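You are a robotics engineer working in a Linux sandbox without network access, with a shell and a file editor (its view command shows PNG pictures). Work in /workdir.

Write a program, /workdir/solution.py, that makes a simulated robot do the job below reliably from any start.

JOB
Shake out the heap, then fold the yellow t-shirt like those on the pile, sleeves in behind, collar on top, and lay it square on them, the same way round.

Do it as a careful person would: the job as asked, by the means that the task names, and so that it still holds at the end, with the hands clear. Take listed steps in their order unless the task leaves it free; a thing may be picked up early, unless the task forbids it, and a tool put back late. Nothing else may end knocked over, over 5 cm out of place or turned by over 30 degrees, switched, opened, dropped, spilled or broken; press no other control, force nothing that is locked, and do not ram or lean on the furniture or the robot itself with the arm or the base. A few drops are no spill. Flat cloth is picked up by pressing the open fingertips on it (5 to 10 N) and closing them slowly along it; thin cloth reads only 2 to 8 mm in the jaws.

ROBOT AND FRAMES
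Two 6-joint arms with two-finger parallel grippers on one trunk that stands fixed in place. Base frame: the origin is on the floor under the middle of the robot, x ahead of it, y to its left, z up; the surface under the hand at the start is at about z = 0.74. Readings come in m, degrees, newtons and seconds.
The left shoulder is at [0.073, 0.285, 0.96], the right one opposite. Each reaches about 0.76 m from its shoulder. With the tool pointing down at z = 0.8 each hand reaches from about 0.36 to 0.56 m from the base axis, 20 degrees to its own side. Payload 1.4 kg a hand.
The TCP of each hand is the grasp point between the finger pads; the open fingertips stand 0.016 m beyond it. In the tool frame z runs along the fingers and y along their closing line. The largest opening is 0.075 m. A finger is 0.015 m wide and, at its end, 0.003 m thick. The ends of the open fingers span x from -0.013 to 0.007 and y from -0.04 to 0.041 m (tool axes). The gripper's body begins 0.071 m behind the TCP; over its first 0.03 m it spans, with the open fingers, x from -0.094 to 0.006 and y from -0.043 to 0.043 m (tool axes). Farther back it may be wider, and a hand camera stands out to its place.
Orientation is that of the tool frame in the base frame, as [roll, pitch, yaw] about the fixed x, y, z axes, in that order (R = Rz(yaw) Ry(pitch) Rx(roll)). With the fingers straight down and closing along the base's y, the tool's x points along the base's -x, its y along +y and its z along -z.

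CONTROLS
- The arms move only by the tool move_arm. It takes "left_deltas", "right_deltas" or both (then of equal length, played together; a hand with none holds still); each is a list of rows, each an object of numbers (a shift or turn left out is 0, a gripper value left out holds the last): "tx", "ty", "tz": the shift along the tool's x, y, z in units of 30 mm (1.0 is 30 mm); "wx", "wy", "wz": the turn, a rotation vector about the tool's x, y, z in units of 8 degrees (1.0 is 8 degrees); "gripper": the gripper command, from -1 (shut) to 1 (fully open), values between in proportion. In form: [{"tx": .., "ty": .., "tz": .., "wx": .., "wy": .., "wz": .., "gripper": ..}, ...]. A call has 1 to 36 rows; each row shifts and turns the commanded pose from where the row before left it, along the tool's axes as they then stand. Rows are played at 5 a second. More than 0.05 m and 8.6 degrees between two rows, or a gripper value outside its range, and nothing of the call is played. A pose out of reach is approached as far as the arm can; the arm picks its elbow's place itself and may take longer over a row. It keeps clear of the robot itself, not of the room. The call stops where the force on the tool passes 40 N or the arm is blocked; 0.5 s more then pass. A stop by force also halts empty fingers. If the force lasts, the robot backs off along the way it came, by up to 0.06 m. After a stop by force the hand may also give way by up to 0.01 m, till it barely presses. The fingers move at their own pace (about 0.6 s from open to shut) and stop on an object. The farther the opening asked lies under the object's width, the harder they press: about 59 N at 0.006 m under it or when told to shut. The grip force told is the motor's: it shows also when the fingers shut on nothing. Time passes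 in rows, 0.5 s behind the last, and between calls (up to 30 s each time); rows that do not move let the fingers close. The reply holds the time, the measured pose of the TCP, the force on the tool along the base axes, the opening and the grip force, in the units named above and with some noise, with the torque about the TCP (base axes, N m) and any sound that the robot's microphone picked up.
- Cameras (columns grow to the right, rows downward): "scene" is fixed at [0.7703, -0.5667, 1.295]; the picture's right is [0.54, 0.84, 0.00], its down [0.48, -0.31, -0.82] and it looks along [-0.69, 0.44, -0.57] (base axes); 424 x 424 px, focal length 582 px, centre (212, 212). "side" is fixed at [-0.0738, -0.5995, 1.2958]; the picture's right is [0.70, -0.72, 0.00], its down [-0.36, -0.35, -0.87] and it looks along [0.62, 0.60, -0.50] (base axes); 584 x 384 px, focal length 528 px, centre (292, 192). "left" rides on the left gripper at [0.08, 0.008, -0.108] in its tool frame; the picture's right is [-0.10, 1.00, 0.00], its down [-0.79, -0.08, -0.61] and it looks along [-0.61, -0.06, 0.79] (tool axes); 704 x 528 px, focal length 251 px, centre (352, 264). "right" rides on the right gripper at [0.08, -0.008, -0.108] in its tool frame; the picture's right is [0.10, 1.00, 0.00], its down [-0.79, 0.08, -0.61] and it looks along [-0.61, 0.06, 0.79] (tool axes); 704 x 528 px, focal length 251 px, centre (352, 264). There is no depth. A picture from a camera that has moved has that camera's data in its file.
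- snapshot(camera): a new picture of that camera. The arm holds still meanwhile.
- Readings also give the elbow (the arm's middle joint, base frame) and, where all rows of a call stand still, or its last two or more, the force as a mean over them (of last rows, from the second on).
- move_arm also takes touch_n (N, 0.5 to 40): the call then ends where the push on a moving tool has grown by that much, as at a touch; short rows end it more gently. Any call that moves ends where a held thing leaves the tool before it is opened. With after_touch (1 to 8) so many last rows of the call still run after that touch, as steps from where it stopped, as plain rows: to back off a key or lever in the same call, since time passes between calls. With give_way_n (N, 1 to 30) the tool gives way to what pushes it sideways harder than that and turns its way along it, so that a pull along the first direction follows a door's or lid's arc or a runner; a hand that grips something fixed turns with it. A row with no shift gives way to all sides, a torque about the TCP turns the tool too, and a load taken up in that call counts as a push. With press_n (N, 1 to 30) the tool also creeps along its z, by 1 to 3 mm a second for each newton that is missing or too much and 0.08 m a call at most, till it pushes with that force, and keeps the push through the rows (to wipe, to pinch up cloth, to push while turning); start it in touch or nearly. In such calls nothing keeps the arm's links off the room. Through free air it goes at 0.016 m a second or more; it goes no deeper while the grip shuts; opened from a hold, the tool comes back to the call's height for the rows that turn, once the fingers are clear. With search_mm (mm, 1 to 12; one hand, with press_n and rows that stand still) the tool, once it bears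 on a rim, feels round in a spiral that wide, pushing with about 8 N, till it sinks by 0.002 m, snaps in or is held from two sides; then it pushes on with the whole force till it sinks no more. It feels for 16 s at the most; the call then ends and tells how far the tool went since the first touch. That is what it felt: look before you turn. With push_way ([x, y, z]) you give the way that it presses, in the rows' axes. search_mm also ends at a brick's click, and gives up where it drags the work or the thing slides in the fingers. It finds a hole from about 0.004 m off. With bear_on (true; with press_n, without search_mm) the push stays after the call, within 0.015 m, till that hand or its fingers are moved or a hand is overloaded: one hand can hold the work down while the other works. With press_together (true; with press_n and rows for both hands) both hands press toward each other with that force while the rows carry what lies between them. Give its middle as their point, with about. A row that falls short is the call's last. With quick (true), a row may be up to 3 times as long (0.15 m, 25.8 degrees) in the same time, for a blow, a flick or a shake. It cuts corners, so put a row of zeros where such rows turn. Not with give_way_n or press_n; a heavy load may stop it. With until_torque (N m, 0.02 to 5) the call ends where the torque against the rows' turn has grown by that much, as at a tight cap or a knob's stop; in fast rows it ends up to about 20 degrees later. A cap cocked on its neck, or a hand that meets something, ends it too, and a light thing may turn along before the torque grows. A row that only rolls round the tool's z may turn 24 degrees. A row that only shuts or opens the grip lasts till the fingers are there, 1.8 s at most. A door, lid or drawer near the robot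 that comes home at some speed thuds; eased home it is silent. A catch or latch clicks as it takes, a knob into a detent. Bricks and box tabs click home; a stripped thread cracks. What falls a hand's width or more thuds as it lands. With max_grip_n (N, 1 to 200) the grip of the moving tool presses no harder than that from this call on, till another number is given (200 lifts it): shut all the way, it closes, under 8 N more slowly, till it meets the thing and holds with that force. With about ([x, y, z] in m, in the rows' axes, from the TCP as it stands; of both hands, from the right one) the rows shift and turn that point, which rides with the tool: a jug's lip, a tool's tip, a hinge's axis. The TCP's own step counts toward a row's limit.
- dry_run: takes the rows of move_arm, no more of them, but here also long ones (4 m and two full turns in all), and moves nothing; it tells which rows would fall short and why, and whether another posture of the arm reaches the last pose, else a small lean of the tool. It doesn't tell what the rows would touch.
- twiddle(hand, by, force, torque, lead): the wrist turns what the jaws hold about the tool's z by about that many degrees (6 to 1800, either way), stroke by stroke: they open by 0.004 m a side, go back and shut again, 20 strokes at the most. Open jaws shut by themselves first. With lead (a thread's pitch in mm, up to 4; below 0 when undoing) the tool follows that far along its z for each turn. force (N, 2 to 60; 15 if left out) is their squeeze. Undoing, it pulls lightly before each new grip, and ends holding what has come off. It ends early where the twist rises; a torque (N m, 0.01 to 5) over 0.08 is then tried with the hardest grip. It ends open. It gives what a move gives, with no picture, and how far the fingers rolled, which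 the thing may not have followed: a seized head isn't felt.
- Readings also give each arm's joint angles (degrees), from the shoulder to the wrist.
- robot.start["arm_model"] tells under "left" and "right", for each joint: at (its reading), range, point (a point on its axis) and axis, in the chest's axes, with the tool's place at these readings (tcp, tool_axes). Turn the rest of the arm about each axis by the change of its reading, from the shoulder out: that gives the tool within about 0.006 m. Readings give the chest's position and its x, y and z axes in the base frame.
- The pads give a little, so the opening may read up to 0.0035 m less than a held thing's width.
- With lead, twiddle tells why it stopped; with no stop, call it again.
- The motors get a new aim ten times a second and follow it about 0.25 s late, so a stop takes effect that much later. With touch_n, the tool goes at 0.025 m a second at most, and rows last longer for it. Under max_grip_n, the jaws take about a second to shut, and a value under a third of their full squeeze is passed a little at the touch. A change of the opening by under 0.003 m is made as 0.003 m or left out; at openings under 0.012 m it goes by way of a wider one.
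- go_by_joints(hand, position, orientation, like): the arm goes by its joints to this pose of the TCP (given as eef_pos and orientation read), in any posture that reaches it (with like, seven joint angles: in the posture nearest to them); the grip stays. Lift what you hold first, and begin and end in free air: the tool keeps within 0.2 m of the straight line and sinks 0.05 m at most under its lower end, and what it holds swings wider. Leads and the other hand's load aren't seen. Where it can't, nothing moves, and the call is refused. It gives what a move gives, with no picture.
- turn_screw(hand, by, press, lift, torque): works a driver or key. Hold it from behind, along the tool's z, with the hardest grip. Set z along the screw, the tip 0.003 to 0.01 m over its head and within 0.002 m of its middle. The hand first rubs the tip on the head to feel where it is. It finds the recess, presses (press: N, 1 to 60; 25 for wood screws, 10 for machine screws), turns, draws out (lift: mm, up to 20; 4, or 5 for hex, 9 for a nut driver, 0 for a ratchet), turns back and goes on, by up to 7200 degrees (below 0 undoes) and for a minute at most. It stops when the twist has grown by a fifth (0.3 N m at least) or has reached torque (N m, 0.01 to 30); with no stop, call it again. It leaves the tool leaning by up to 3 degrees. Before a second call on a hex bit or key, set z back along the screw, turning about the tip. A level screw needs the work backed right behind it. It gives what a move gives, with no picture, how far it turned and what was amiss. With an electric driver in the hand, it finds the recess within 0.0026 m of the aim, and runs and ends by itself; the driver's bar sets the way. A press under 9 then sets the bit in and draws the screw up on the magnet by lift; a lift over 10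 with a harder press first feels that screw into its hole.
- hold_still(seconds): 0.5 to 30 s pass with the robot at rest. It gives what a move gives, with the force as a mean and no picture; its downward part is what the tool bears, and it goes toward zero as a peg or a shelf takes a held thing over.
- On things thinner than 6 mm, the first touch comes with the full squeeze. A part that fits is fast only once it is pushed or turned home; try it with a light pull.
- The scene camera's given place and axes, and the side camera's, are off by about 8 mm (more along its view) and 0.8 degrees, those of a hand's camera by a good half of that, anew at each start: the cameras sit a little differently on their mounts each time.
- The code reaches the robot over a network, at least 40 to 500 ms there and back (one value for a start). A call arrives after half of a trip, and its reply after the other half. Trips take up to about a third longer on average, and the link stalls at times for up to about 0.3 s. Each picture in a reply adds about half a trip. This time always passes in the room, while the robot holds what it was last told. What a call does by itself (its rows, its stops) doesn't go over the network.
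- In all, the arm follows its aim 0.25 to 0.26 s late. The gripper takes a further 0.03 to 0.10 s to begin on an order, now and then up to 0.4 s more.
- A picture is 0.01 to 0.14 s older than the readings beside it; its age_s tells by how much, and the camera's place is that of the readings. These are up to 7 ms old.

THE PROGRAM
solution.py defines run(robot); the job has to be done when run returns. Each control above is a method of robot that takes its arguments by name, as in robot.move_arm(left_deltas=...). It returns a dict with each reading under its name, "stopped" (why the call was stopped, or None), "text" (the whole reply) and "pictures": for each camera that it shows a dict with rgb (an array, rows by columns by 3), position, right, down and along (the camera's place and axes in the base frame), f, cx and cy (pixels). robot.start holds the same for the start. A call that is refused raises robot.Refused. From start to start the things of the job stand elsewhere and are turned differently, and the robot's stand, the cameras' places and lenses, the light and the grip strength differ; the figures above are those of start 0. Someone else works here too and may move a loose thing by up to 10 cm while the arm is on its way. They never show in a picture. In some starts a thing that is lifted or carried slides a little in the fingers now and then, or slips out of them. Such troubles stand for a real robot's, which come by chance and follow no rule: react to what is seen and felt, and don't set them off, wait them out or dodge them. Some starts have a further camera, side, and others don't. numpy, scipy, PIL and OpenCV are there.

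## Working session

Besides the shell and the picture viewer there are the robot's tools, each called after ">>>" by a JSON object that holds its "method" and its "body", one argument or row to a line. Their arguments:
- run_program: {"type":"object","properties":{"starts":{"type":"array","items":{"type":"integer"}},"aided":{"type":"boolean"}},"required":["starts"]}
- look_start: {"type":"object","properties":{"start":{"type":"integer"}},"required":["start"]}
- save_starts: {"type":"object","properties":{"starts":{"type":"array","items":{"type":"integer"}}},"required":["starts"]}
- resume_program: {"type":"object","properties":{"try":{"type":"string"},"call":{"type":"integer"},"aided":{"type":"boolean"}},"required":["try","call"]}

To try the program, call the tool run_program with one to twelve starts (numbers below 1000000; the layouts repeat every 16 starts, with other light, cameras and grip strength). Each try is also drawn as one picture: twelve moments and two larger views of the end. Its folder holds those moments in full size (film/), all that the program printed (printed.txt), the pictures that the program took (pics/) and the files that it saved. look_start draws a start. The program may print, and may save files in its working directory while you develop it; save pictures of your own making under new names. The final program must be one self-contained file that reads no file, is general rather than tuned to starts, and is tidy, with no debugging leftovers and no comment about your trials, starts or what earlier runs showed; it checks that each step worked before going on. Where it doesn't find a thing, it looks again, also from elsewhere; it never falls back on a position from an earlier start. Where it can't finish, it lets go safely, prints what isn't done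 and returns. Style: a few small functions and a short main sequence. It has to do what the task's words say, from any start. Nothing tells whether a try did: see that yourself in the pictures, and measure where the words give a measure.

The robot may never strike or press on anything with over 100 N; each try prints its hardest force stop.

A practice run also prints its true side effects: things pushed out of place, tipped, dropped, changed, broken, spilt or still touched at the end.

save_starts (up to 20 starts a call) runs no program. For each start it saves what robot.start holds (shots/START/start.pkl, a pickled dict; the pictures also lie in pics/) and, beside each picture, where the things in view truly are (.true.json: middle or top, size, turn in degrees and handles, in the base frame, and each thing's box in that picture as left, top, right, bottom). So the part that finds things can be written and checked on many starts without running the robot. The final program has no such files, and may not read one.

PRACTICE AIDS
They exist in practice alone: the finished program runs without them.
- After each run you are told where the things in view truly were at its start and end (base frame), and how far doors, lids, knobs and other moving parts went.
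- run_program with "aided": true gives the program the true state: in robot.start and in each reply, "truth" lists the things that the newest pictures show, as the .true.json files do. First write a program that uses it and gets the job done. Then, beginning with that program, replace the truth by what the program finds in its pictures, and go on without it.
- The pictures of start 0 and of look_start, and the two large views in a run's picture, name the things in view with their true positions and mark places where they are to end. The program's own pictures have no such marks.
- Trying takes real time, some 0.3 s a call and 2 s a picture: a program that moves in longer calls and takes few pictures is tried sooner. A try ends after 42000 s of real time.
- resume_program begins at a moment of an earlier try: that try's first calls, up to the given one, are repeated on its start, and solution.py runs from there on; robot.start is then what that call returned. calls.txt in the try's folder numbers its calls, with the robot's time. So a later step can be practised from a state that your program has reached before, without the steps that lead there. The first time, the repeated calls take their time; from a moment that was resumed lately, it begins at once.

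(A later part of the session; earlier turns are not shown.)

>>> {"method": "run_program", "body": {
  "starts": [0,1,2,3,4,5,6,7,8,9,10,11],
  "aided": true
}}

```text
start 0: the program ran to its end; ended at 135 s after 121 calls; force stops 0; side effects: none; picture: runs/003_start0/film.png
truly, at the start (base frame, m): yellow t-shirt middle [0.434, -0.311, 0.772], its own corners (two of the hem, then the upper outer ends) [[0.43, -0.232, 0.741], [0.438, -0.304, 0.741], [0.336, -0.36, 0.741], [0.511, -0.256, 0.741]], the middle of its top edge [0.412, -0.395, 0.745], 20% lying open; folded pink t-shirt middle [0.438, 0.077, 0.771], turned -69.0 degrees; folded blue t-shirt middle [0.446, 0.086, 0.75], turned -72.0 degrees
truly, at the end (base frame, m): yellow t-shirt middle [0.434, -0.311, 0.772], its own corners (two of the hem, then the upper outer ends) [[0.43, -0.232, 0.741], [0.438, -0.304, 0.741], [0.336, -0.36, 0.741], [0.511, -0.256, 0.741]], the middle of its top edge [0.412, -0.395, 0.745], 20% lying open; folded pink t-shirt middle [0.438, 0.077, 0.771], turned -69.0 degrees; folded blue t-shirt middle [0.446, 0.086, 0.75], turned -72.0 degrees; leaflet middle [0.824, -0.038, 0.873], turned -90.0 degrees
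, -0.5]
right 92.3 err mm [0.9 0.6 1.1] deg [ 0.1 -0.3 -0.2] None [0.3, -0.4, 0.6]
touch 95.9 [0.27, -0.5304, 0.7589] [179.7, 0.0, 132.1] [0.3, -1.2, 2.3] stopped in row 8 (right hand): the force on the tool changed by as much as was asked; the commanded pose now lies on the row's line, as far along as the tool got
press 97.5 [0.2693, -0.531, 0.7583] [179.7, 0.0, 132.0] [0.1, 0.4, 6.4] None
['t: 97.5', "right joints allow a turn about the tool's z of: [120.0, -120.0]"]
right 99.4 err mm [  1.6   3.5 -12.3] deg [ 0.4  0.4 -0.1] None [-1.6, 0.8, -1.1]
right 101.8 err mm [ 0.3  0.1 -9.6] deg [ 0.1  0.5 -0.2] None [-0.6, 0.1, -0.2]
right 103.3 err mm [ 0.1  0.  -6.6] deg [-0.1  0.1  0. ] None [0.2, 0.0, 0.8]
touch 106.5 [0.2705, -0.5302, 0.7577] [179.9, -0.2, -157.6] [1.4, -0.8, 2.0] stopped in row 6 (right hand): the force on the tool changed by as much as was asked; the commanded pose now lies on the row's line, as far along as the tool got
press 108.1 [0.2705, -0.5303, 0.7573] [179.9, -0.2, -157.6] [-0.2, 0.8, 5.8] None
['t: 108.1', "right joints allow a turn about the tool's z of: [190.0, -50.0]"]
right 110.0 err mm [ -1.5   3.4 -10.7] deg [0.3 0.4 0. ] None [-0.2, 0.2, -0.5]
right 114.2 err mm [-0.1  0.7 -9.3] deg [0.3 0.2 0.2] None [-0.5, 0.5, -0.4]
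right 115.7 err mm [-1.3 -1.1 -6.5] deg [-0.3 -0.3 -0.2] None [-0.7, 0.3, 1.6]
touch 119.0 [0.2682, -0.5314, 0.7572] [179.9, 0.0, 61.9] [-0.4, 1.8, 0.8] stopped in row 7 (right hand): the force on the tool changed by as much as was asked; the commanded pose now lies on the row's line, as far along as the tool got
press 120.6 [0.269, -0.5309, 0.7568] [179.9, 0.0, 62.1] [-1.6, -0.3, 8.7] None
['t: 120.6', "right joints allow a turn about the tool's z of: [50.0, -190.0]"]
right 122.5 err mm [  1.5   2.2 -12.3] deg [ 0.3  0.2 -0.3] None [-0.7, 1.1, -1.3]
right 126.7 err mm [ 0.7 -1.3 -8.6] deg [-0.2 -0.1 -0.2] None [-2.9, -1.7, -0.7]
right 128.2 err mm [ 1.5  0.8 -7.8] deg [-0.1 -0.  -0.2] None [-0.2, -0.2, 0.7]
touch 131.7 [0.5223, -0.1098, 0.7571] [-179.9, 25.2, -157.8] [-0.5, 0.5, 0.7] stopped in row 8 (right hand): the force on the tool changed by as much as was asked; the commanded pose now lies on the row's line, as far along as the tool got
press 133.3 [0.5225, -0.1097, 0.7565] [-179.9, 24.6, -157.8] [-3.4, -0.9, 5.4] None
['t: 133.3', "right joints allow a turn about the tool's z of: [120.0, -120.0]"]
right 135.2 err mm [  1.6   0.2 -16.3] deg [-0.2  0.7  0. ] None [1.8, 0.7, 0.0]
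real 139.80742835998535

start 1: the program ran to its end; ended at 139 s after 121 calls; force stops 0; side effects: none; picture: runs/003_start1/film.png
truly, at the start (base frame, m): yellow t-shirt middle [0.334, -0.211, 0.772], its own corners (two of the hem, then the upper outer ends) [[0.33, -0.132, 0.741], [0.338, -0.204, 0.741], [0.236, -0.26, 0.741], [0.411, -0.156, 0.741]], the middle of its top edge [0.312, -0.295, 0.745], 20% lying open; folded pink t-shirt middle [0.327, 0.176, 0.771], turned -118.0 degrees; folded blue t-shirt middle [0.336, 0.18, 0.75], turned -121.0 degrees; mini blender base middle [0.539, -0.453, 0.782], turned -90.0 degrees; hair towel middle [0.502, -0.661, 0.761], its own corners [[0.578, -0.585, 0.743], [0.51, -0.642, 0.743], [0.363, -0.607, 0.778], [0.466, -0.784, 0.746]], 28% lying open
truly, at the end (base frame, m): yellow t-shirt middle [0.334, -0.211, 0.772], its own corners (two of the hem, then the upper outer ends) [[0.33, -0.132, 0.741], [0.338, -0.204, 0.741], [0.236, -0.26, 0.741], [0.411, -0.156, 0.741]], the middle of its top edge [0.312, -0.295, 0.745], 20% lying open; leaflet middle [0.724, 0.062, 0.873], turned -90.0 degrees; folded pink t-shirt middle [0.327, 0.176, 0.771], turned -118.0 degrees; folded blue t-shirt middle [0.336, 0.18, 0.75], turned -121.0 degrees
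.2, 0.6]
right 95.5 err mm [2.6 0.2 1. ] deg [ 0.2 -0.6 -0.1] None [-0.2, -0.2, 0.8]
touch 99.3 [0.2707, -0.4297, 0.7561] [179.6, 0.1, 147.9] [0.6, -1.0, 3.2] stopped in row 9 (right hand): the force on the tool changed by as much as was asked; the commanded pose now lies on the row's line, as far along as the tool got
press 100.9 [0.2709, -0.4295, 0.7555] [179.9, 0.1, 148.0] [-0.9, -0.7, 6.9] None
['t: 100.9', "right joints allow a turn about the tool's z of: [110.0, -120.0]"]
right 102.8 err mm [ 1.2  3.3 -9.7] deg [ 0.3  0.4 -0. ] None [-1.1, 0.4, 0.1]
right 105.3 err mm [ 1.2 -0.1 -8.1] deg [ 0.3  0.4 -0.3] None [0.7, -0.6, 0.4]
right 106.7 err mm [ 1.5 -0.4 -5.9] deg [ 0.  -0.2 -0.1] None [-0.3, 0.2, 0.6]
touch 110.2 [0.2699, -0.4313, 0.7568] [179.8, -0.1, -142.2] [1.1, 0.8, 1.1] stopped in row 7 (right hand): the force on the tool changed by as much as was asked; the commanded pose now lies on the row's line, as far along as the tool got
press 111.8 [0.2704, -0.4311, 0.7561] [179.9, -0.1, -142.1] [-0.7, 2.0, 6.1] None
['t: 111.8', "right joints allow a turn about the tool's z of: [180.0, -50.0]"]
right 113.8 err mm [ -4.1   0.4 -10.1] deg [ 0.2  0.5 -0.1] None [-1.2, -0.3, -0.6]
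right 118.0 err mm [ 0.2  0.2 -6.8] deg [0.1 0.3 0.7] None [-0.1, 1.0, 1.0]
right 119.5 err mm [ 0.3 -0.3 -5.6] deg [-0.2  0.   0.3] None [0.1, -0.1, 0.9]
touch 122.9 [0.269, -0.43, 0.7584] [-179.7, 0.0, 78.3] [1.2, -0.6, 0.5] stopped in row 7 (right hand): the force on the tool changed by as much as was asked; the commanded pose now lies on the row's line, as far along as the tool got
press 124.5 [0.269, -0.4304, 0.7576] [-179.8, 0.0, 78.3] [-2.3, 0.4, 7.6] None
['t: 124.5', "right joints allow a turn about the tool's z of: [40.0, -190.0]"]
right 126.5 err mm [-0.8 -0.3 -7.5] deg [ 0.1  0.3 -0. ] None [-0.7, 0.6, -1.1]
right 130.5 err mm [ 2.5 -0.5 -3.9] deg [ 0.2 -0.9 -0.4] None [-1.8, -1.4, -1.3]
right 132.0 err mm [-0.9 -2.1 -5. ] deg [-0.3 -0.1 -0.4] None [-1.2, -1.0, 0.9]
touch 135.5 [0.5217, -0.0111, 0.7643] [-179.8, 25.6, -148.0] [0.1, 0.3, 4.4] stopped in row 7 (right hand): the force on the tool changed by as much as was asked; the commanded pose now lies on the row's line, as far along as the tool got
press 137.1 [0.523, -0.0101, 0.7636] [-179.8, 25.0, -147.9] [-2.5, -1.5, 3.2] None
['t: 137.1', "right joints allow a turn about the tool's z of: [120.0, -120.0]"]
right 139.1 err mm [ 5.5  1.2 -6.4] deg [ 0.5 -1.   0. ] None [-1.3, -1.7, -1.8]
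real 145.1528811454773

start 2: the program ran to its end; ended at 142 s after 121 calls; force stops 0; side effects: none; picture: runs/003_start2/film.png
truly, at the start (base frame, m): yellow t-shirt middle [0.362, -0.358, 0.774], its own corners (two of the hem, then the upper outer ends) [[0.318, -0.351, 0.741], [0.368, -0.331, 0.742], [0.478, -0.349, 0.741], [0.322, -0.416, 0.741]], the middle of its top edge [0.392, -0.359, 0.796], 18% lying open; folded pink t-shirt middle [0.338, 0.029, 0.771], turned -109.0 degrees; folded blue t-shirt middle [0.347, 0.031, 0.75], turned -112.0 degrees; mini blender base middle [0.589, -0.603, 0.782], turned -90.0 degrees
truly, at the end (base frame, m): yellow t-shirt middle [0.362, -0.358, 0.774], its own corners (two of the hem, then the upper outer ends) [[0.318, -0.351, 0.741], [0.368, -0.331, 0.742], [0.478, -0.349, 0.741], [0.322, -0.416, 0.741]], the middle of its top edge [0.392, -0.359, 0.796], 18% lying open; leaflet middle [0.774, -0.088, 0.873], turned -90.0 degrees; folded pink t-shirt middle [0.338, 0.029, 0.771], turned -109.0 degrees; folded blue t-shirt middle [0.347, 0.031, 0.75], turned -112.0 degrees
.5 err mm [-2.4 -0.7  2. ] deg [ 0.2 -0.3 -0.2] None [0.1, -0.3, 0.4]
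touch 101.4 [0.2693, -0.5777, 0.7584] [179.8, -0.1, 126.8] [1.0, -0.7, 0.3] stopped in row 9 (right hand): the force on the tool changed by as much as was asked; the commanded pose now lies on the row's line, as far along as the tool got
press 103.1 [0.2693, -0.578, 0.7572] [179.9, 0.1, 126.8] [0.0, 1.3, 4.9] None
['t: 103.1', "right joints allow a turn about the tool's z of: [120.0, -120.0]"]
right 105.2 err mm [ -0.8   0.6 -13.5] deg [ 0.5  0.3 -0.2] None [-0.3, 1.3, -1.3]
right 107.8 err mm [  0.1   0.1 -11.6] deg [ 0.5  0.3 -0.4] None [0.6, -1.1, -0.3]
right 109.3 err mm [ 0.8 -1.5 -8.5] deg [ 0.1 -0.1  0.1] None [0.0, -1.1, 0.2]
touch 112.6 [0.2705, -0.5777, 0.7609] [179.5, -0.2, -162.8] [-0.4, -0.4, 0.7] stopped in row 6 (right hand): the force on the tool changed by as much as was asked; the commanded pose now lies on the row's line, as far along as the tool got
press 114.3 [0.2711, -0.5787, 0.7592] [-180.0, -0.1, -162.9] [0.7, 1.5, 5.4] None
['t: 114.3', "right joints allow a turn about the tool's z of: [190.0, -50.0]"]
right 116.2 err mm [ -0.6   1.5 -11.5] deg [0.5 0.6 0. ] None [0.2, 1.6, -0.9]
right 120.5 err mm [  0.5   1.3 -11. ] deg [0.6 0.1 0.5] None [-0.7, -0.4, 0.0]
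right 122.0 err mm [-0.3  0.3 -7.1] deg [-0.  -0.2  0.1] None [0.0, 0.5, 0.8]
touch 125.4 [0.2701, -0.5769, 0.762] [180.0, -0.3, 57.2] [-0.3, -0.9, 1.3] stopped in row 6 (right hand): the force on the tool changed by as much as was asked; the commanded pose now lies on the row's line, as far along as the tool got
press 127.1 [0.2697, -0.5776, 0.7611] [179.8, -0.2, 57.2] [-1.3, 0.3, 5.6] None
['t: 127.1', "right joints allow a turn about the tool's z of: [50.0, -190.0]"]
right 129.0 err mm [  0.8   3.7 -12. ] deg [ 0.5  0.2 -0.1] None [-0.9, 0.9, -0.7]
right 133.5 err mm [ 4.1 -1.3 -6.5] deg [ 0.2  0.1 -0.6] None [0.9, -0.5, 0.3]
right 135.0 err mm [ 2.9  0.4 -6.6] deg [ 0.2  0.1 -0.5] None [-0.3, -0.3, 1.5]
touch 138.4 [0.522, -0.1589, 0.7636] [179.8, 24.7, -163.3] [1.6, -0.2, -0.9] stopped in row 7 (right hand): the force on the tool changed by as much as was asked; the commanded pose now lies on the row's line, as far along as the tool got
press 140.1 [0.522, -0.1575, 0.7614] [179.8, 24.3, -163.1] [-3.4, -1.7, 5.1] None
['t: 140.1', "right joints allow a turn about the tool's z of: [120.0, -120.0]"]
right 142.0 err mm [  0.4   1.3 -14.5] deg [ 0.1  0.1 -0. ] None [-1.2, -1.5, -1.1]
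real 156.83538579940796

start 3: the program ran to its end; ended at 157 s after 121 calls; force stops 0; side effects: none; picture: runs/003_start3/film.png
truly, at the start (base frame, m): yellow t-shirt middle [0.384, -0.311, 0.772], its own corners (two of the hem, then the upper outer ends) [[0.38, -0.232, 0.741], [0.388, -0.304, 0.741], [0.286, -0.36, 0.741], [0.461, -0.256, 0.741]], the middle of its top edge [0.362, -0.395, 0.745], 20% lying open; folded pink t-shirt middle [0.329, 0.084, 0.771], turned -102.0 degrees; folded blue t-shirt middle [0.339, 0.082, 0.75], turned -104.0 degrees; mini blender base middle [0.589, -0.553, 0.782], turned -90.0 degrees
truly, at the end (base frame, m): yellow t-shirt middle [0.384, -0.311, 0.772], its own corners (two of the hem, then the upper outer ends) [[0.38, -0.232, 0.741], [0.388, -0.304, 0.741], [0.286, -0.36, 0.741], [0.461, -0.256, 0.741]], the middle of its top edge [0.362, -0.395, 0.745], 20% lying open; leaflet middle [0.774, -0.038, 0.873], turned -90.0 degrees; folded pink t-shirt middle [0.329, 0.084, 0.771], turned -102.0 degrees; folded blue t-shirt middle [0.339, 0.082, 0.75], turned -104.0 degrees
t 108.9 err mm [0.2 2.8 0.4] deg [ 0.1 -0.4  0. ] None [-1.0, -0.7, 0.4]
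touch 112.9 [0.2713, -0.5302, 0.7579] [179.7, 0.1, 132.2] [-0.2, -0.8, -0.6] stopped in row 8 (right hand): the force on the tool changed by as much as was asked; the commanded pose now lies on the row's line, as far along as the tool got
press 114.7 [0.2716, -0.5306, 0.7561] [179.7, 0.2, 132.2] [-1.1, 1.7, 7.9] None
['t: 114.7', "right joints allow a turn about the tool's z of: [120.0, -120.0]"]
right 117.0 err mm [  0.8   0.5 -10. ] deg [ 0.7  0.5 -0.4] None [-0.5, 1.9, -1.1]
right 119.6 err mm [-0.2 -1.  -9.3] deg [ 0.4  0.5 -0.6] None [0.8, -0.8, 0.1]
right 121.2 err mm [-2.8  1.3 -6.3] deg [ 0.1  0.2 -0.3] None [-0.2, -0.1, 1.5]
touch 125.1 [0.2683, -0.5294, 0.7572] [179.7, -0.4, -157.9] [-0.6, 0.3, -0.2] stopped in row 7 (right hand): the force on the tool changed by as much as was asked; the commanded pose now lies on the row's line, as far along as the tool got
press 126.8 [0.2686, -0.5305, 0.7564] [180.0, -0.4, -158.1] [-1.2, 3.0, 7.0] None
['t: 126.8', "right joints allow a turn about the tool's z of: [190.0, -50.0]"]
right 129.0 err mm [  0.9   2.6 -11.8] deg [ 0.4  0.6 -0.1] None [-1.0, 0.3, -0.7]
right 133.4 err mm [ 2.2  1.2 -9.7] deg [0.5 0.1 0.7] None [0.8, -1.8, 0.1]
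right 135.0 err mm [ 5.3 -0.8 -4.7] deg [-0.1 -0.3  0.2] None [-0.7, 0.3, 0.6]
touch 139.0 [0.2721, -0.5297, 0.7569] [-179.7, -0.5, 62.4] [-0.4, 0.3, 0.0] stopped in row 7 (right hand): the force on the tool changed by as much as was asked; the commanded pose now lies on the row's line, as far along as the tool got
press 140.8 [0.2724, -0.5307, 0.756] [180.0, -0.4, 62.4] [-2.0, 1.4, 6.4] None
['t: 140.8', "right joints allow a turn about the tool's z of: [50.0, -190.0]"]
right 142.9 err mm [  1.1   3.6 -10.5] deg [0.5 0.2 0.1] None [0.9, -0.3, -1.6]
right 147.4 err mm [ 2.  -1.9 -8.1] deg [ 0.1 -0.2 -0.5] None [1.6, 1.2, 0.8]
right 149.0 err mm [ 1.7 -0.5 -5.7] deg [ 0.  -0.1 -0.3] None [-0.3, -0.2, 0.7]
touch 152.9 [0.521, -0.1098, 0.7599] [-180.0, 25.0, -157.9] [-0.3, 0.7, 2.3] stopped in row 7 (right hand): the force on the tool changed by as much as was asked; the commanded pose now lies on the row's line, as far along as the tool got
press 154.7 [0.5211, -0.1095, 0.7593] [-179.9, 24.4, -157.7] [-2.9, -0.9, 3.8] None
['t: 154.7', "right joints allow a turn about the tool's z of: [120.0, -120.0]"]
right 157.1 err mm [ -0.5   2.3 -15.9] deg [-0.2  0.2  0.2] None [3.2, 1.0, -0.1]
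real 163.32904887199402

start 4: the program ran to its end; ended at 124 s after 121 calls; force stops 0; side effects: none; picture: runs/003_start4/film.png
truly, at the start (base frame, m): yellow t-shirt middle [0.362, -0.358, 0.774], its own corners (two of the hem, then the upper outer ends) [[0.318, -0.351, 0.741], [0.368, -0.331, 0.742], [0.478, -0.349, 0.741], [0.322, -0.416, 0.741]], the middle of its top edge [0.392, -0.359, 0.796], 18% lying open; folded pink t-shirt middle [0.341, 0.036, 0.771], turned -106.0 degrees; folded blue t-shirt middle [0.351, 0.037, 0.75], turned -109.0 degrees; mini blender base middle [0.589, -0.603, 0.782], turned -90.0 degrees
truly, at the end (base frame, m): yellow t-shirt middle [0.362, -0.358, 0.774], its own corners (two of the hem, then the upper outer ends) [[0.318, -0.351, 0.741], [0.368, -0.331, 0.742], [0.478, -0.349, 0.741], [0.322, -0.416, 0.741]], the middle of its top edge [0.392, -0.359, 0.796], 18% lying open; leaflet middle [0.774, -0.088, 0.873], turned -90.0 degrees; folded pink t-shirt middle [0.341, 0.036, 0.771], turned -106.0 degrees; folded blue t-shirt middle [0.351, 0.037, 0.75], turned -109.0 degrees
9]
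right 83.3 err mm [-0.7 -1.6  2.6] deg [-0.2 -0.3 -0.1] None [0.6, 0.3, 1.1]
touch 86.7 [0.269, -0.577, 0.7609] [-179.8, -0.2, 126.8] [-0.6, 0.1, 0.1] stopped in row 9 (right hand): the force on the tool changed by as much as was asked; the commanded pose now lies on the row's line, as far along as the tool got
press 88.3 [0.2698, -0.5785, 0.7585] [-179.8, 0.1, 126.8] [-0.3, 1.2, 4.6] None
['t: 88.3', "right joints allow a turn about the tool's z of: [120.0, -120.0]"]
right 89.9 err mm [ -1.8   2.3 -10.6] deg [ 0.5  0.4 -0.1] None [-0.6, 0.0, 0.0]
right 92.5 err mm [ -1.5   1.3 -11.3] deg [ 0.6  0.3 -0.4] None [-0.7, 1.9, -2.0]
right 93.8 err mm [ 0.8 -2.8 -5.6] deg [-0.  -0.3  0. ] None [-0.3, -0.6, 0.3]
touch 96.8 [0.2691, -0.5776, 0.7605] [-179.9, 0.1, -162.9] [0.8, -0.3, 2.0] stopped in row 6 (right hand): the force on the tool changed by as much as was asked; the commanded pose now lies on the row's line, as far along as the tool got
press 98.3 [0.2695, -0.5776, 0.7594] [179.9, -0.1, -163.0] [-0.4, 2.0, 6.8] None
['t: 98.3', "right joints allow a turn about the tool's z of: [190.0, -50.0]"]
right 100.0 err mm [-3.3  2.6 -9.1] deg [ 0.4  0.3 -0.1] None [0.5, 0.0, 0.0]
right 104.1 err mm [  0.7   0.2 -10.8] deg [0.5 0.2 0.2] None [-0.7, 0.3, 0.0]
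right 105.5 err mm [ 1.9 -2.  -8.1] deg [ 0.1 -0.1  0.1] None [0.5, -0.4, 0.8]
touch 108.6 [0.2702, -0.5778, 0.757] [-179.8, -0.2, 57.1] [-0.3, 0.1, 3.2] stopped in row 7 (right hand): the force on the tool changed by as much as was asked; the commanded pose now lies on the row's line, as far along as the tool got
press 110.2 [0.2707, -0.578, 0.7562] [-179.8, -0.2, 57.2] [-0.7, 0.0, 5.4] None
['t: 110.2', "right joints allow a turn about the tool's z of: [50.0, -190.0]"]
right 111.8 err mm [  0.8   2.5 -12.9] deg [0.3 0.1 0. ] None [-0.3, -0.4, -0.6]
right 115.9 err mm [-2.8 -0.1 -6.6] deg [-0.1 -0.1 -0.4] None [-2.6, -1.2, -0.1]
right 117.3 err mm [ 0.9  0.7 -5.3] deg [ 0.  -0.3 -0.5] None [-0.9, 0.5, 0.6]
touch 120.5 [0.5215, -0.1571, 0.7613] [-179.9, 25.4, -163.3] [0.2, -0.1, 0.3] stopped in row 7 (right hand): the force on the tool changed by as much as was asked; the commanded pose now lies on the row's line, as far along as the tool got
press 122.1 [0.5213, -0.1567, 0.7601] [-179.8, 25.0, -163.0] [-2.8, 0.0, 4.1] None
['t: 122.1', "right joints allow a turn about the tool's z of: [120.0, -120.0]"]
right 123.7 err mm [  1.9   1.5 -14.7] deg [-0.1  0.4  0.2] None [0.2, 0.2, -1.4]
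real 134.17629861831665

start 5: the program ran to its end; ended at 130 s after 121 calls; force stops 0; side effects: none; picture: runs/003_start5/film.png
truly, at the start (base frame, m): yellow t-shirt middle [0.312, -0.308, 0.774], its own corners (two of the hem, then the upper outer ends) [[0.268, -0.301, 0.741], [0.318, -0.281, 0.742], [0.428, -0.299, 0.741], [0.272, -0.366, 0.741]], the middle of its top edge [0.342, -0.309, 0.796], 18% lying open; folded pink t-shirt middle [0.381, 0.074, 0.771], turned -94.0 degrees; folded blue t-shirt middle [0.391, 0.073, 0.75], turned -96.0 degrees; mini blender base middle [0.539, -0.553, 0.782], turned -90.0 degrees
truly, at the end (base frame, m): yellow t-shirt middle [0.312, -0.308, 0.774], its own corners (two of the hem, then the upper outer ends) [[0.268, -0.301, 0.741], [0.318, -0.281, 0.742], [0.428, -0.299, 0.741], [0.272, -0.366, 0.741]], the middle of its top edge [0.342, -0.309, 0.796], 18% lying open; leaflet middle [0.724, -0.038, 0.873], turned -90.0 degrees; folded pink t-shirt middle [0.381, 0.074, 0.771], turned -94.0 degrees; folded blue t-shirt middle [0.391, 0.073, 0.75], turned -96.0 degrees
right 88.5 err mm [2.2 0.8 1.4] deg [ 0.3 -0.2 -0.2] None [-0.1, -1.0, -0.5]
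touch 92.0 [0.2711, -0.5277, 0.758] [179.6, 0.0, 132.4] [0.7, -0.1, -0.3] stopped in row 8 (right hand): the force on the tool changed by as much as was asked; the commanded pose now lies on the row's line, as far along as the tool got
press 93.6 [0.2713, -0.5279, 0.7571] [179.6, 0.1, 132.3] [-0.9, -0.9, 4.8] None
['t: 93.6', "right joints allow a turn about the tool's z of: [120.0, -120.0]"]
right 95.4 err mm [ -0.3   3.5 -13.2] deg [ 0.4  0.3 -0.1] None [-0.1, -0.3, -0.2]
right 97.8 err mm [  0.5   0.7 -10.1] deg [ 0.1  0.6 -0.3] None [0.7, 1.1, -0.1]
right 99.2 err mm [-0.7 -0.4 -7.6] deg [-0.1  0.2  0.1] None [0.3, 0.4, -0.4]
touch 102.4 [0.2684, -0.5277, 0.7565] [179.9, -0.3, -157.3] [1.7, -0.3, 1.9] stopped in row 7 (right hand): the force on the tool changed by as much as was asked; the commanded pose now lies on the row's line, as far along as the tool got
press 104.0 [0.2686, -0.5276, 0.756] [179.9, -0.3, -157.3] [-0.4, 0.8, 7.0] None
['t: 104.0', "right joints allow a turn about the tool's z of: [190.0, -50.0]"]
right 105.8 err mm [ 0.7  1.8 -9.1] deg [0.  0.2 0.2] None [-1.1, 0.1, -0.2]
right 110.0 err mm [ 1.5  0.9 -9. ] deg [0.3 0.2 0.3] None [1.0, -0.3, -0.3]
right 111.4 err mm [ 1.4 -0.7 -5.7] deg [-0.1 -0.   0.3] None [0.7, -0.9, -0.2]
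touch 114.6 [0.2702, -0.528, 0.7583] [-179.9, -0.1, 62.7] [-0.6, 0.3, 1.8] stopped in row 7 (right hand): the force on the tool changed by as much as was asked; the commanded pose now lies on the row's line, as far along as the tool got
press 116.2 [0.2702, -0.5281, 0.7579] [180.0, -0.1, 62.8] [-2.1, 0.5, 5.9] None
['t: 116.2', "right joints allow a turn about the tool's z of: [50.0, -190.0]"]
right 118.0 err mm [  1.    0.9 -12. ] deg [ 0.3  0.1 -0. ] None [-0.9, 1.6, -0.4]
right 122.2 err mm [ 1.4 -1.5 -9.3] deg [-0.3 -0.2 -0.8] None [-1.6, -0.3, -0.6]
right 123.6 err mm [ 2.2  0.2 -7.2] deg [-0.3 -0.2 -0.7] None [0.0, -0.2, -0.3]
touch 127.0 [0.5232, -0.1084, 0.7591] [-179.6, 25.2, -157.9] [1.0, -0.9, 2.5] stopped in row 8 (right hand): the force on the tool changed by as much as was asked; the commanded pose now lies on the row's line, as far along as the tool got
press 128.6 [0.5237, -0.1081, 0.7579] [179.9, 24.5, -157.4] [-3.1, -2.6, 4.0] None
['t: 128.6', "right joints allow a turn about the tool's z of: [120.0, -120.0]"]
right 130.4 err mm [  1.2  -1.  -14.9] deg [-0.3 -0.1  0. ] None [0.1, 0.6, -1.4]
real 150.42381858825684

start 6: the program ran to its end; ended at 128 s after 121 calls; force stops 0; side effects: none; picture: runs/003_start6/film.png
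truly, at the start (base frame, m): yellow t-shirt middle [0.366, -0.305, 0.772], its own corners (two of the hem, then the upper outer ends) [[0.37, -0.384, 0.741], [0.362, -0.312, 0.741], [0.464, -0.255, 0.741], [0.289, -0.36, 0.741]], the middle of its top edge [0.388, -0.221, 0.745], 21% lying open; folded pink t-shirt middle [0.34, 0.098, 0.771], turned -97.0 degrees; folded blue t-shirt middle [0.35, 0.094, 0.75], turned -100.0 degrees; mini blender base middle [0.589, -0.553, 0.782], turned -90.0 degrees
truly, at the end (base frame, m): yellow t-shirt middle [0.366, -0.305, 0.772], its own corners (two of the hem, then the upper outer ends) [[0.37, -0.384, 0.741], [0.362, -0.312, 0.741], [0.464, -0.255, 0.741], [0.289, -0.36, 0.741]], the middle of its top edge [0.388, -0.221, 0.745], 21% lying open; leaflet middle [0.774, -0.038, 0.873], turned -90.0 degrees; folded pink t-shirt middle [0.34, 0.098, 0.771], turned -97.0 degrees; folded blue t-shirt middle [0.35, 0.094, 0.75], turned -100.0 degrees
ght 86.8 err mm [1.6 0.  3.8] deg [-0.1 -0.4  0.1] None [0.6, -0.6, 0.3]
touch 90.4 [0.2695, -0.5232, 0.7594] [179.8, -0.3, 133.1] [-0.5, 0.1, -0.2] stopped in row 9 (right hand): the force on the tool changed by as much as was asked; the commanded pose now lies on the row's line, as far along as the tool got
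press 92.0 [0.2707, -0.5242, 0.7579] [179.9, 0.1, 133.1] [-0.2, 0.3, 6.4] None
['t: 92.0', "right joints allow a turn about the tool's z of: [120.0, -120.0]"]
right 93.7 err mm [  2.6   1.1 -12. ] deg [ 0.5  0.2 -0.1] None [0.7, -1.9, -0.1]
right 96.1 err mm [ -1.6  -0.8 -10.9] deg [ 0.4  0.5 -0.9] None [0.9, 0.1, -0.2]
right 97.5 err mm [ -2.4  -1.4 -10. ] deg [ 0.  -0.1 -0.4] None [-0.2, -0.1, 1.2]
touch 100.5 [0.2683, -0.5269, 0.7591] [179.9, -0.1, -157.4] [-0.2, -0.3, 0.2] stopped in row 6 (right hand): the force on the tool changed by as much as was asked; the commanded pose now lies on the row's line, as far along as the tool got
press 102.0 [0.2681, -0.5269, 0.7582] [-179.8, -0.1, -157.6] [-0.1, 1.7, 5.7] None
['t: 102.0', "right joints allow a turn about the tool's z of: [190.0, -50.0]"]
right 103.9 err mm [ 0.9 -0.7 -9.1] deg [0.5 0.6 0.1] None [1.1, -1.3, -0.4]
right 108.1 err mm [ 1.6  0.  -9.8] deg [0.9 0.4 0.7] None [0.9, -1.5, 0.0]
right 109.5 err mm [ 0.4 -0.5 -5.5] deg [0.3 0.1 0.4] None [-0.3, -0.2, 0.2]
touch 112.8 [0.2696, -0.5238, 0.7557] [-179.5, -0.4, 63.5] [0.9, -0.9, 1.9] stopped in row 8 (right hand): the force on the tool changed by as much as was asked; the commanded pose now lies on the row's line, as far along as the tool got
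press 114.4 [0.2696, -0.5238, 0.7551] [-179.5, -0.4, 63.5] [-1.0, -0.6, 5.6] None
['t: 114.4', "right joints allow a turn about the tool's z of: [50.0, -190.0]"]
right 116.1 err mm [  0.7   3.3 -14.4] deg [ 0.1 -0.  -0. ] None [-0.2, 0.4, -0.8]
right 120.5 err mm [ 0.8 -2.9 -7.7] deg [-0.1 -0.3 -0.7] None [1.6, 0.3, 0.9]
right 121.9 err mm [ 3.6  1.  -4.9] deg [-0.  -0.4 -0.5] None [0.4, -0.5, 1.1]
touch 125.1 [0.5237, -0.106, 0.761] [-179.7, 25.5, -157.6] [0.7, -0.3, -0.1] stopped in row 7 (right hand): the force on the tool changed by as much as was asked; the commanded pose now lies on the row's line, as far along as the tool got
press 126.7 [0.5236, -0.1062, 0.7595] [-179.9, 24.8, -157.5] [-5.1, -1.2, 4.7] None
['t: 126.7', "right joints allow a turn about the tool's z of: [120.0, -120.0]"]
right 128.5 err mm [  1.   -0.2 -14.5] deg [-0.3  0.5  0.1] None [-1.2, -0.5, -1.3]
real 145.87478399276733

start 7: the program ran to its end; ended at 147 s after 121 calls; force stops 0; side effects: none; picture: runs/003_start7/film.png
truly, at the start (base frame, m): yellow t-shirt middle [0.334, -0.311, 0.772], its own corners (two of the hem, then the upper outer ends) [[0.33, -0.232, 0.741], [0.338, -0.304, 0.741], [0.236, -0.36, 0.741], [0.411, -0.256, 0.741]], the middle of its top edge [0.312, -0.395, 0.745], 20% lying open; folded pink t-shirt middle [0.296, 0.096, 0.771], turned -79.0 degrees; folded blue t-shirt middle [0.306, 0.108, 0.75], turned -81.0 degrees; mini blender base middle [0.539, -0.553, 0.782], turned -90.0 degrees
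truly, at the end (base frame, m): yellow t-shirt middle [0.334, -0.311, 0.772], its own corners (two of the hem, then the upper outer ends) [[0.33, -0.232, 0.741], [0.338, -0.304, 0.741], [0.236, -0.36, 0.741], [0.411, -0.256, 0.741]], the middle of its top edge [0.312, -0.395, 0.745], 20% lying open; leaflet middle [0.724, -0.038, 0.873], turned -90.0 degrees; folded pink t-shirt middle [0.296, 0.096, 0.771], turned -79.0 degrees; folded blue t-shirt middle [0.306, 0.108, 0.75], turned -81.0 degrees
.2 err mm [ 1.6 -0.2  2.3] deg [-0.1 -0.2  0.1] None [0.2, 0.2, 0.5]
touch 105.1 [0.2697, -0.5294, 0.7597] [-179.9, -0.3, 132.2] [-0.4, -0.4, -0.5] stopped in row 9 (right hand): the force on the tool changed by as much as was asked; the commanded pose now lies on the row's line, as far along as the tool got
press 106.8 [0.271, -0.5302, 0.7584] [-179.9, 0.0, 132.3] [0.8, 1.9, 5.7] None
['t: 106.8', "right joints allow a turn about the tool's z of: [120.0, -120.0]"]
right 108.9 err mm [ -0.7   3.1 -11.8] deg [ 0.4  0.5 -0.2] None [-1.1, 0.2, -1.1]
right 111.4 err mm [ -0.6  -0.8 -10.5] deg [ 0.4  0.1 -0.6] None [0.9, -0.7, 0.8]
right 112.9 err mm [ 0.9  0.7 -8.7] deg [ 0.2 -0.1 -0.1] None [-0.8, -0.4, 0.0]
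touch 116.4 [0.2698, -0.5302, 0.7584] [179.7, 0.0, -157.9] [1.8, -1.1, -0.8] stopped in row 6 (right hand): the force on the tool changed by as much as was asked; the commanded pose now lies on the row's line, as far along as the tool got
press 118.1 [0.2698, -0.5301, 0.7579] [179.7, 0.0, -157.9] [-0.8, 1.1, 4.8] None
['t: 118.1', "right joints allow a turn about the tool's z of: [190.0, -50.0]"]
right 120.2 err mm [ -0.9   1.2 -11.6] deg [ 0.4  0.3 -0.3] None [-1.6, 0.6, -0.2]
right 124.5 err mm [ 0.4  0.9 -7.9] deg [-0.  -0.1  0.3] None [0.6, 0.2, 0.1]
right 126.0 err mm [ 1.6 -2.8 -9.1] deg [-0.5 -0.4  0.2] None [-0.1, 0.2, 0.7]
touch 129.5 [0.2695, -0.5313, 0.7596] [179.9, 0.0, 62.5] [0.3, 0.1, 0.1] stopped in row 6 (right hand): the force on the tool changed by as much as was asked; the commanded pose now lies on the row's line, as far along as the tool got
press 131.2 [0.2694, -0.5319, 0.7588] [179.8, 0.1, 62.5] [-1.1, -0.3, 6.7] None
['t: 131.2', "right joints allow a turn about the tool's z of: [50.0, -190.0]"]
right 133.4 err mm [ -0.1   2.5 -10.5] deg [ 0.5  0.2 -0.5] None [-0.9, 1.3, -0.5]
right 137.7 err mm [-0.2 -3.5 -5.4] deg [ 0.2 -0.1 -0.5] None [1.0, 0.2, 0.5]
right 139.3 err mm [-0.8 -2.4 -8.8] deg [ 0.2 -0.2 -0.4] None [1.0, 1.0, 0.1]
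touch 143.2 [0.5221, -0.1127, 0.7545] [179.9, 25.2, -158.0] [-0.3, 1.0, -0.3] stopped in row 8 (right hand): the force on the tool changed by as much as was asked; the commanded pose now lies on the row's line, as far along as the tool got
press 144.9 [0.5223, -0.1126, 0.754] [179.8, 24.3, -158.0] [-4.8, -2.7, 5.2] None
['t: 144.9', "right joints allow a turn about the tool's z of: [120.0, -120.0]"]
right 146.9 err mm [  2.    4.2 -12.1] deg [-0.  -0.2  0.1] None [-0.1, -1.2, -0.8]
real 159.83731818199158

start 8: the program ran to its end; ended at 128 s after 121 calls; force stops 0; side effects: none; picture: runs/003_start8/film.png
truly, at the start (base frame, m): yellow t-shirt middle [0.338, -0.308, 0.774], its own corners (two of the hem, then the upper outer ends) [[0.382, -0.315, 0.741], [0.332, -0.335, 0.742], [0.222, -0.317, 0.741], [0.378, -0.25, 0.741]], the middle of its top edge [0.308, -0.307, 0.796], 18% lying open; folded pink t-shirt middle [0.312, 0.086, 0.771], turned -96.0 degrees; folded blue t-shirt middle [0.322, 0.083, 0.75], turned -99.0 degrees; mini blender base middle [0.539, -0.553, 0.782], turned -90.0 degrees
truly, at the end (base frame, m): yellow t-shirt middle [0.338, -0.308, 0.774], its own corners (two of the hem, then the upper outer ends) [[0.382, -0.315, 0.741], [0.332, -0.335, 0.742], [0.222, -0.317, 0.741], [0.378, -0.25, 0.741]], the middle of its top edge [0.308, -0.307, 0.796], 18% lying open; leaflet middle [0.724, -0.038, 0.873], turned -90.0 degrees; folded pink t-shirt middle [0.312, 0.086, 0.771], turned -96.0 degrees; folded blue t-shirt middle [0.322, 0.083, 0.75], turned -99.0 degrees
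ght 86.7 err mm [0.8 1.6 0.3] deg [ 0.3 -0.3  0.1] None [0.8, -1.1, -0.2]
touch 90.2 [0.2702, -0.5266, 0.758] [179.6, -0.5, 132.6] [-1.0, -0.3, -0.9] stopped in row 9 (right hand): the force on the tool changed by as much as was asked; the commanded pose now lies on the row's line, as far along as the tool got
press 91.8 [0.2709, -0.527, 0.7565] [179.7, -0.2, 132.6] [0.0, 1.6, 6.0] None
['t: 91.8', "right joints allow a turn about the tool's z of: [120.0, -120.0]"]
right 93.5 err mm [ -0.6   1.  -12.3] deg [ 0.2  0.2 -0.1] None [-0.6, 0.6, -0.6]
right 96.0 err mm [ -1.9   1.  -10.3] deg [ 0.1  0.3 -0.4] None [-1.0, 1.0, -0.4]
right 97.4 err mm [-1.3 -2.2 -7.6] deg [-0.2 -0.1 -0.3] None [-0.2, 0.5, 0.3]
touch 100.5 [0.2687, -0.5296, 0.7572] [-179.8, -0.2, -157.7] [1.4, 0.4, 2.4] stopped in row 7 (right hand): the force on the tool changed by as much as was asked; the commanded pose now lies on the row's line, as far along as the tool got
press 102.1 [0.2695, -0.5291, 0.7566] [-179.6, -0.3, -157.8] [-0.3, 0.6, 5.9] None
['t: 102.1', "right joints allow a turn about the tool's z of: [190.0, -50.0]"]
right 103.8 err mm [ -1.1   0.8 -10.6] deg [0.5 0.4 0.3] None [-0.2, 0.7, -0.7]
right 108.0 err mm [ 0.7  0.2 -9.8] deg [0.8 0.2 0.9] None [-0.4, 0.8, 0.4]
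right 109.4 err mm [ 0.5 -1.  -6.9] deg [ 0.1 -0.3  0.4] None [0.0, 0.2, 0.2]
touch 112.6 [0.2697, -0.5274, 0.7577] [-180.0, -0.3, 63.2] [-0.3, -0.2, 2.1] stopped in row 7 (right hand): the force on the tool changed by as much as was asked; the commanded pose now lies on the row's line, as far along as the tool got
press 114.2 [0.2698, -0.5274, 0.757] [-180.0, -0.3, 63.2] [-1.6, 0.3, 4.9] None
['t: 114.2', "right joints allow a turn about the tool's z of: [50.0, -190.0]"]
right 115.9 err mm [  0.5   0.6 -10.4] deg [0.6 0.1 0.1] None [-0.5, 0.9, -1.2]
right 120.1 err mm [ 3.  -2.7 -8. ] deg [-0.  -0.2 -0.9] None [-3.2, -1.4, -0.8]
right 121.5 err mm [ 4.8 -2.3 -5.7] deg [-0.  -0.2 -0.9] None [-1.5, -1.0, 0.6]
touch 124.7 [0.5233, -0.1099, 0.7602] [-179.9, 25.0, -158.1] [-0.1, -0.6, 0.3] stopped in row 7 (right hand): the force on the tool changed by as much as was asked; the commanded pose now lies on the row's line, as far along as the tool got
press 126.4 [0.5242, -0.1089, 0.7587] [-179.9, 24.6, -158.1] [-3.5, -1.8, 4.0] None
['t: 126.4', "right joints allow a turn about the tool's z of: [120.0, -120.0]"]
right 128.1 err mm [  1.9  -1.3 -15.3] deg [-0.2  0.2 -0.1] None [0.4, -0.1, -0.2]
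real 138.8298852443695

start 9: the program ran to its end; ended at 175 s after 121 calls; force stops 0; side effects: none; picture: runs/003_start9/film.png
truly, at the start (base frame, m): yellow t-shirt middle [0.334, -0.211, 0.772], its own corners (two of the hem, then the upper outer ends) [[0.33, -0.132, 0.741], [0.338, -0.204, 0.741], [0.236, -0.26, 0.741], [0.411, -0.156, 0.741]], the middle of its top edge [0.312, -0.295, 0.745], 20% lying open; folded pink t-shirt middle [0.382, 0.174, 0.771], turned -65.0 degrees; folded blue t-shirt middle [0.39, 0.18, 0.75], turned -68.0 degrees; mini blender base middle [0.539, -0.453, 0.782], turned -90.0 degrees; hair towel middle [0.502, -0.661, 0.761], its own corners [[0.578, -0.585, 0.743], [0.51, -0.642, 0.743], [0.363, -0.607, 0.778], [0.466, -0.784, 0.746]], 28% lying open
truly, at the end (base frame, m): yellow t-shirt middle [0.334, -0.211, 0.772], its own corners (two of the hem, then the upper outer ends) [[0.33, -0.132, 0.741], [0.338, -0.204, 0.741], [0.236, -0.26, 0.741], [0.411, -0.156, 0.741]], the middle of its top edge [0.312, -0.295, 0.745], 20% lying open; leaflet middle [0.724, 0.062, 0.873], turned -90.0 degrees; folded pink t-shirt middle [0.382, 0.174, 0.771], turned -65.0 degrees; folded blue t-shirt middle [0.39, 0.18, 0.75], turned -68.0 degrees
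.7, 0.6]
right 122.6 err mm [2.7 0.  2.2] deg [ 0.3 -0.6 -0.2] None [-0.3, -0.6, 0.7]
touch 127.1 [0.2705, -0.4298, 0.7567] [179.4, 0.0, 147.8] [1.9, -0.4, 2.3] stopped in row 8 (right hand): the force on the tool changed by as much as was asked; the commanded pose now lies on the row's line, as far along as the tool got
press 129.0 [0.2706, -0.4298, 0.7558] [179.7, 0.0, 147.7] [-0.3, 0.9, 6.9] None
['t: 129.0', "right joints allow a turn about the tool's z of: [110.0, -120.0]"]
right 131.6 err mm [-0.1  2.  -9.2] deg [0.3 0.4 0.1] None [0.7, 0.1, -0.9]
right 134.3 err mm [ 0.7  0.3 -8.5] deg [ 0.1  0.3 -0.1] None [0.1, -0.9, -0.7]
right 136.0 err mm [ 0.6 -0.2 -6.1] deg [-0.1 -0.1 -0. ] None [1.0, -0.1, 0.4]
touch 140.2 [0.2691, -0.4307, 0.7562] [179.6, -0.2, -141.9] [0.2, -0.4, 0.6] stopped in row 7 (right hand): the force on the tool changed by as much as was asked; the commanded pose now lies on the row's line, as far along as the tool got
press 142.2 [0.2695, -0.4313, 0.7554] [179.9, -0.2, -142.0] [-1.0, 2.2, 9.3] None
['t: 142.2', "right joints allow a turn about the tool's z of: [180.0, -50.0]"]
right 144.7 err mm [-1.   0.4 -8.9] deg [ 0.1  0.5 -0. ] None [-0.2, 0.2, -1.1]
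right 149.2 err mm [ 1.5  0.8 -7.1] deg [-0.1  0.   0.6] None [0.3, 0.3, 0.3]
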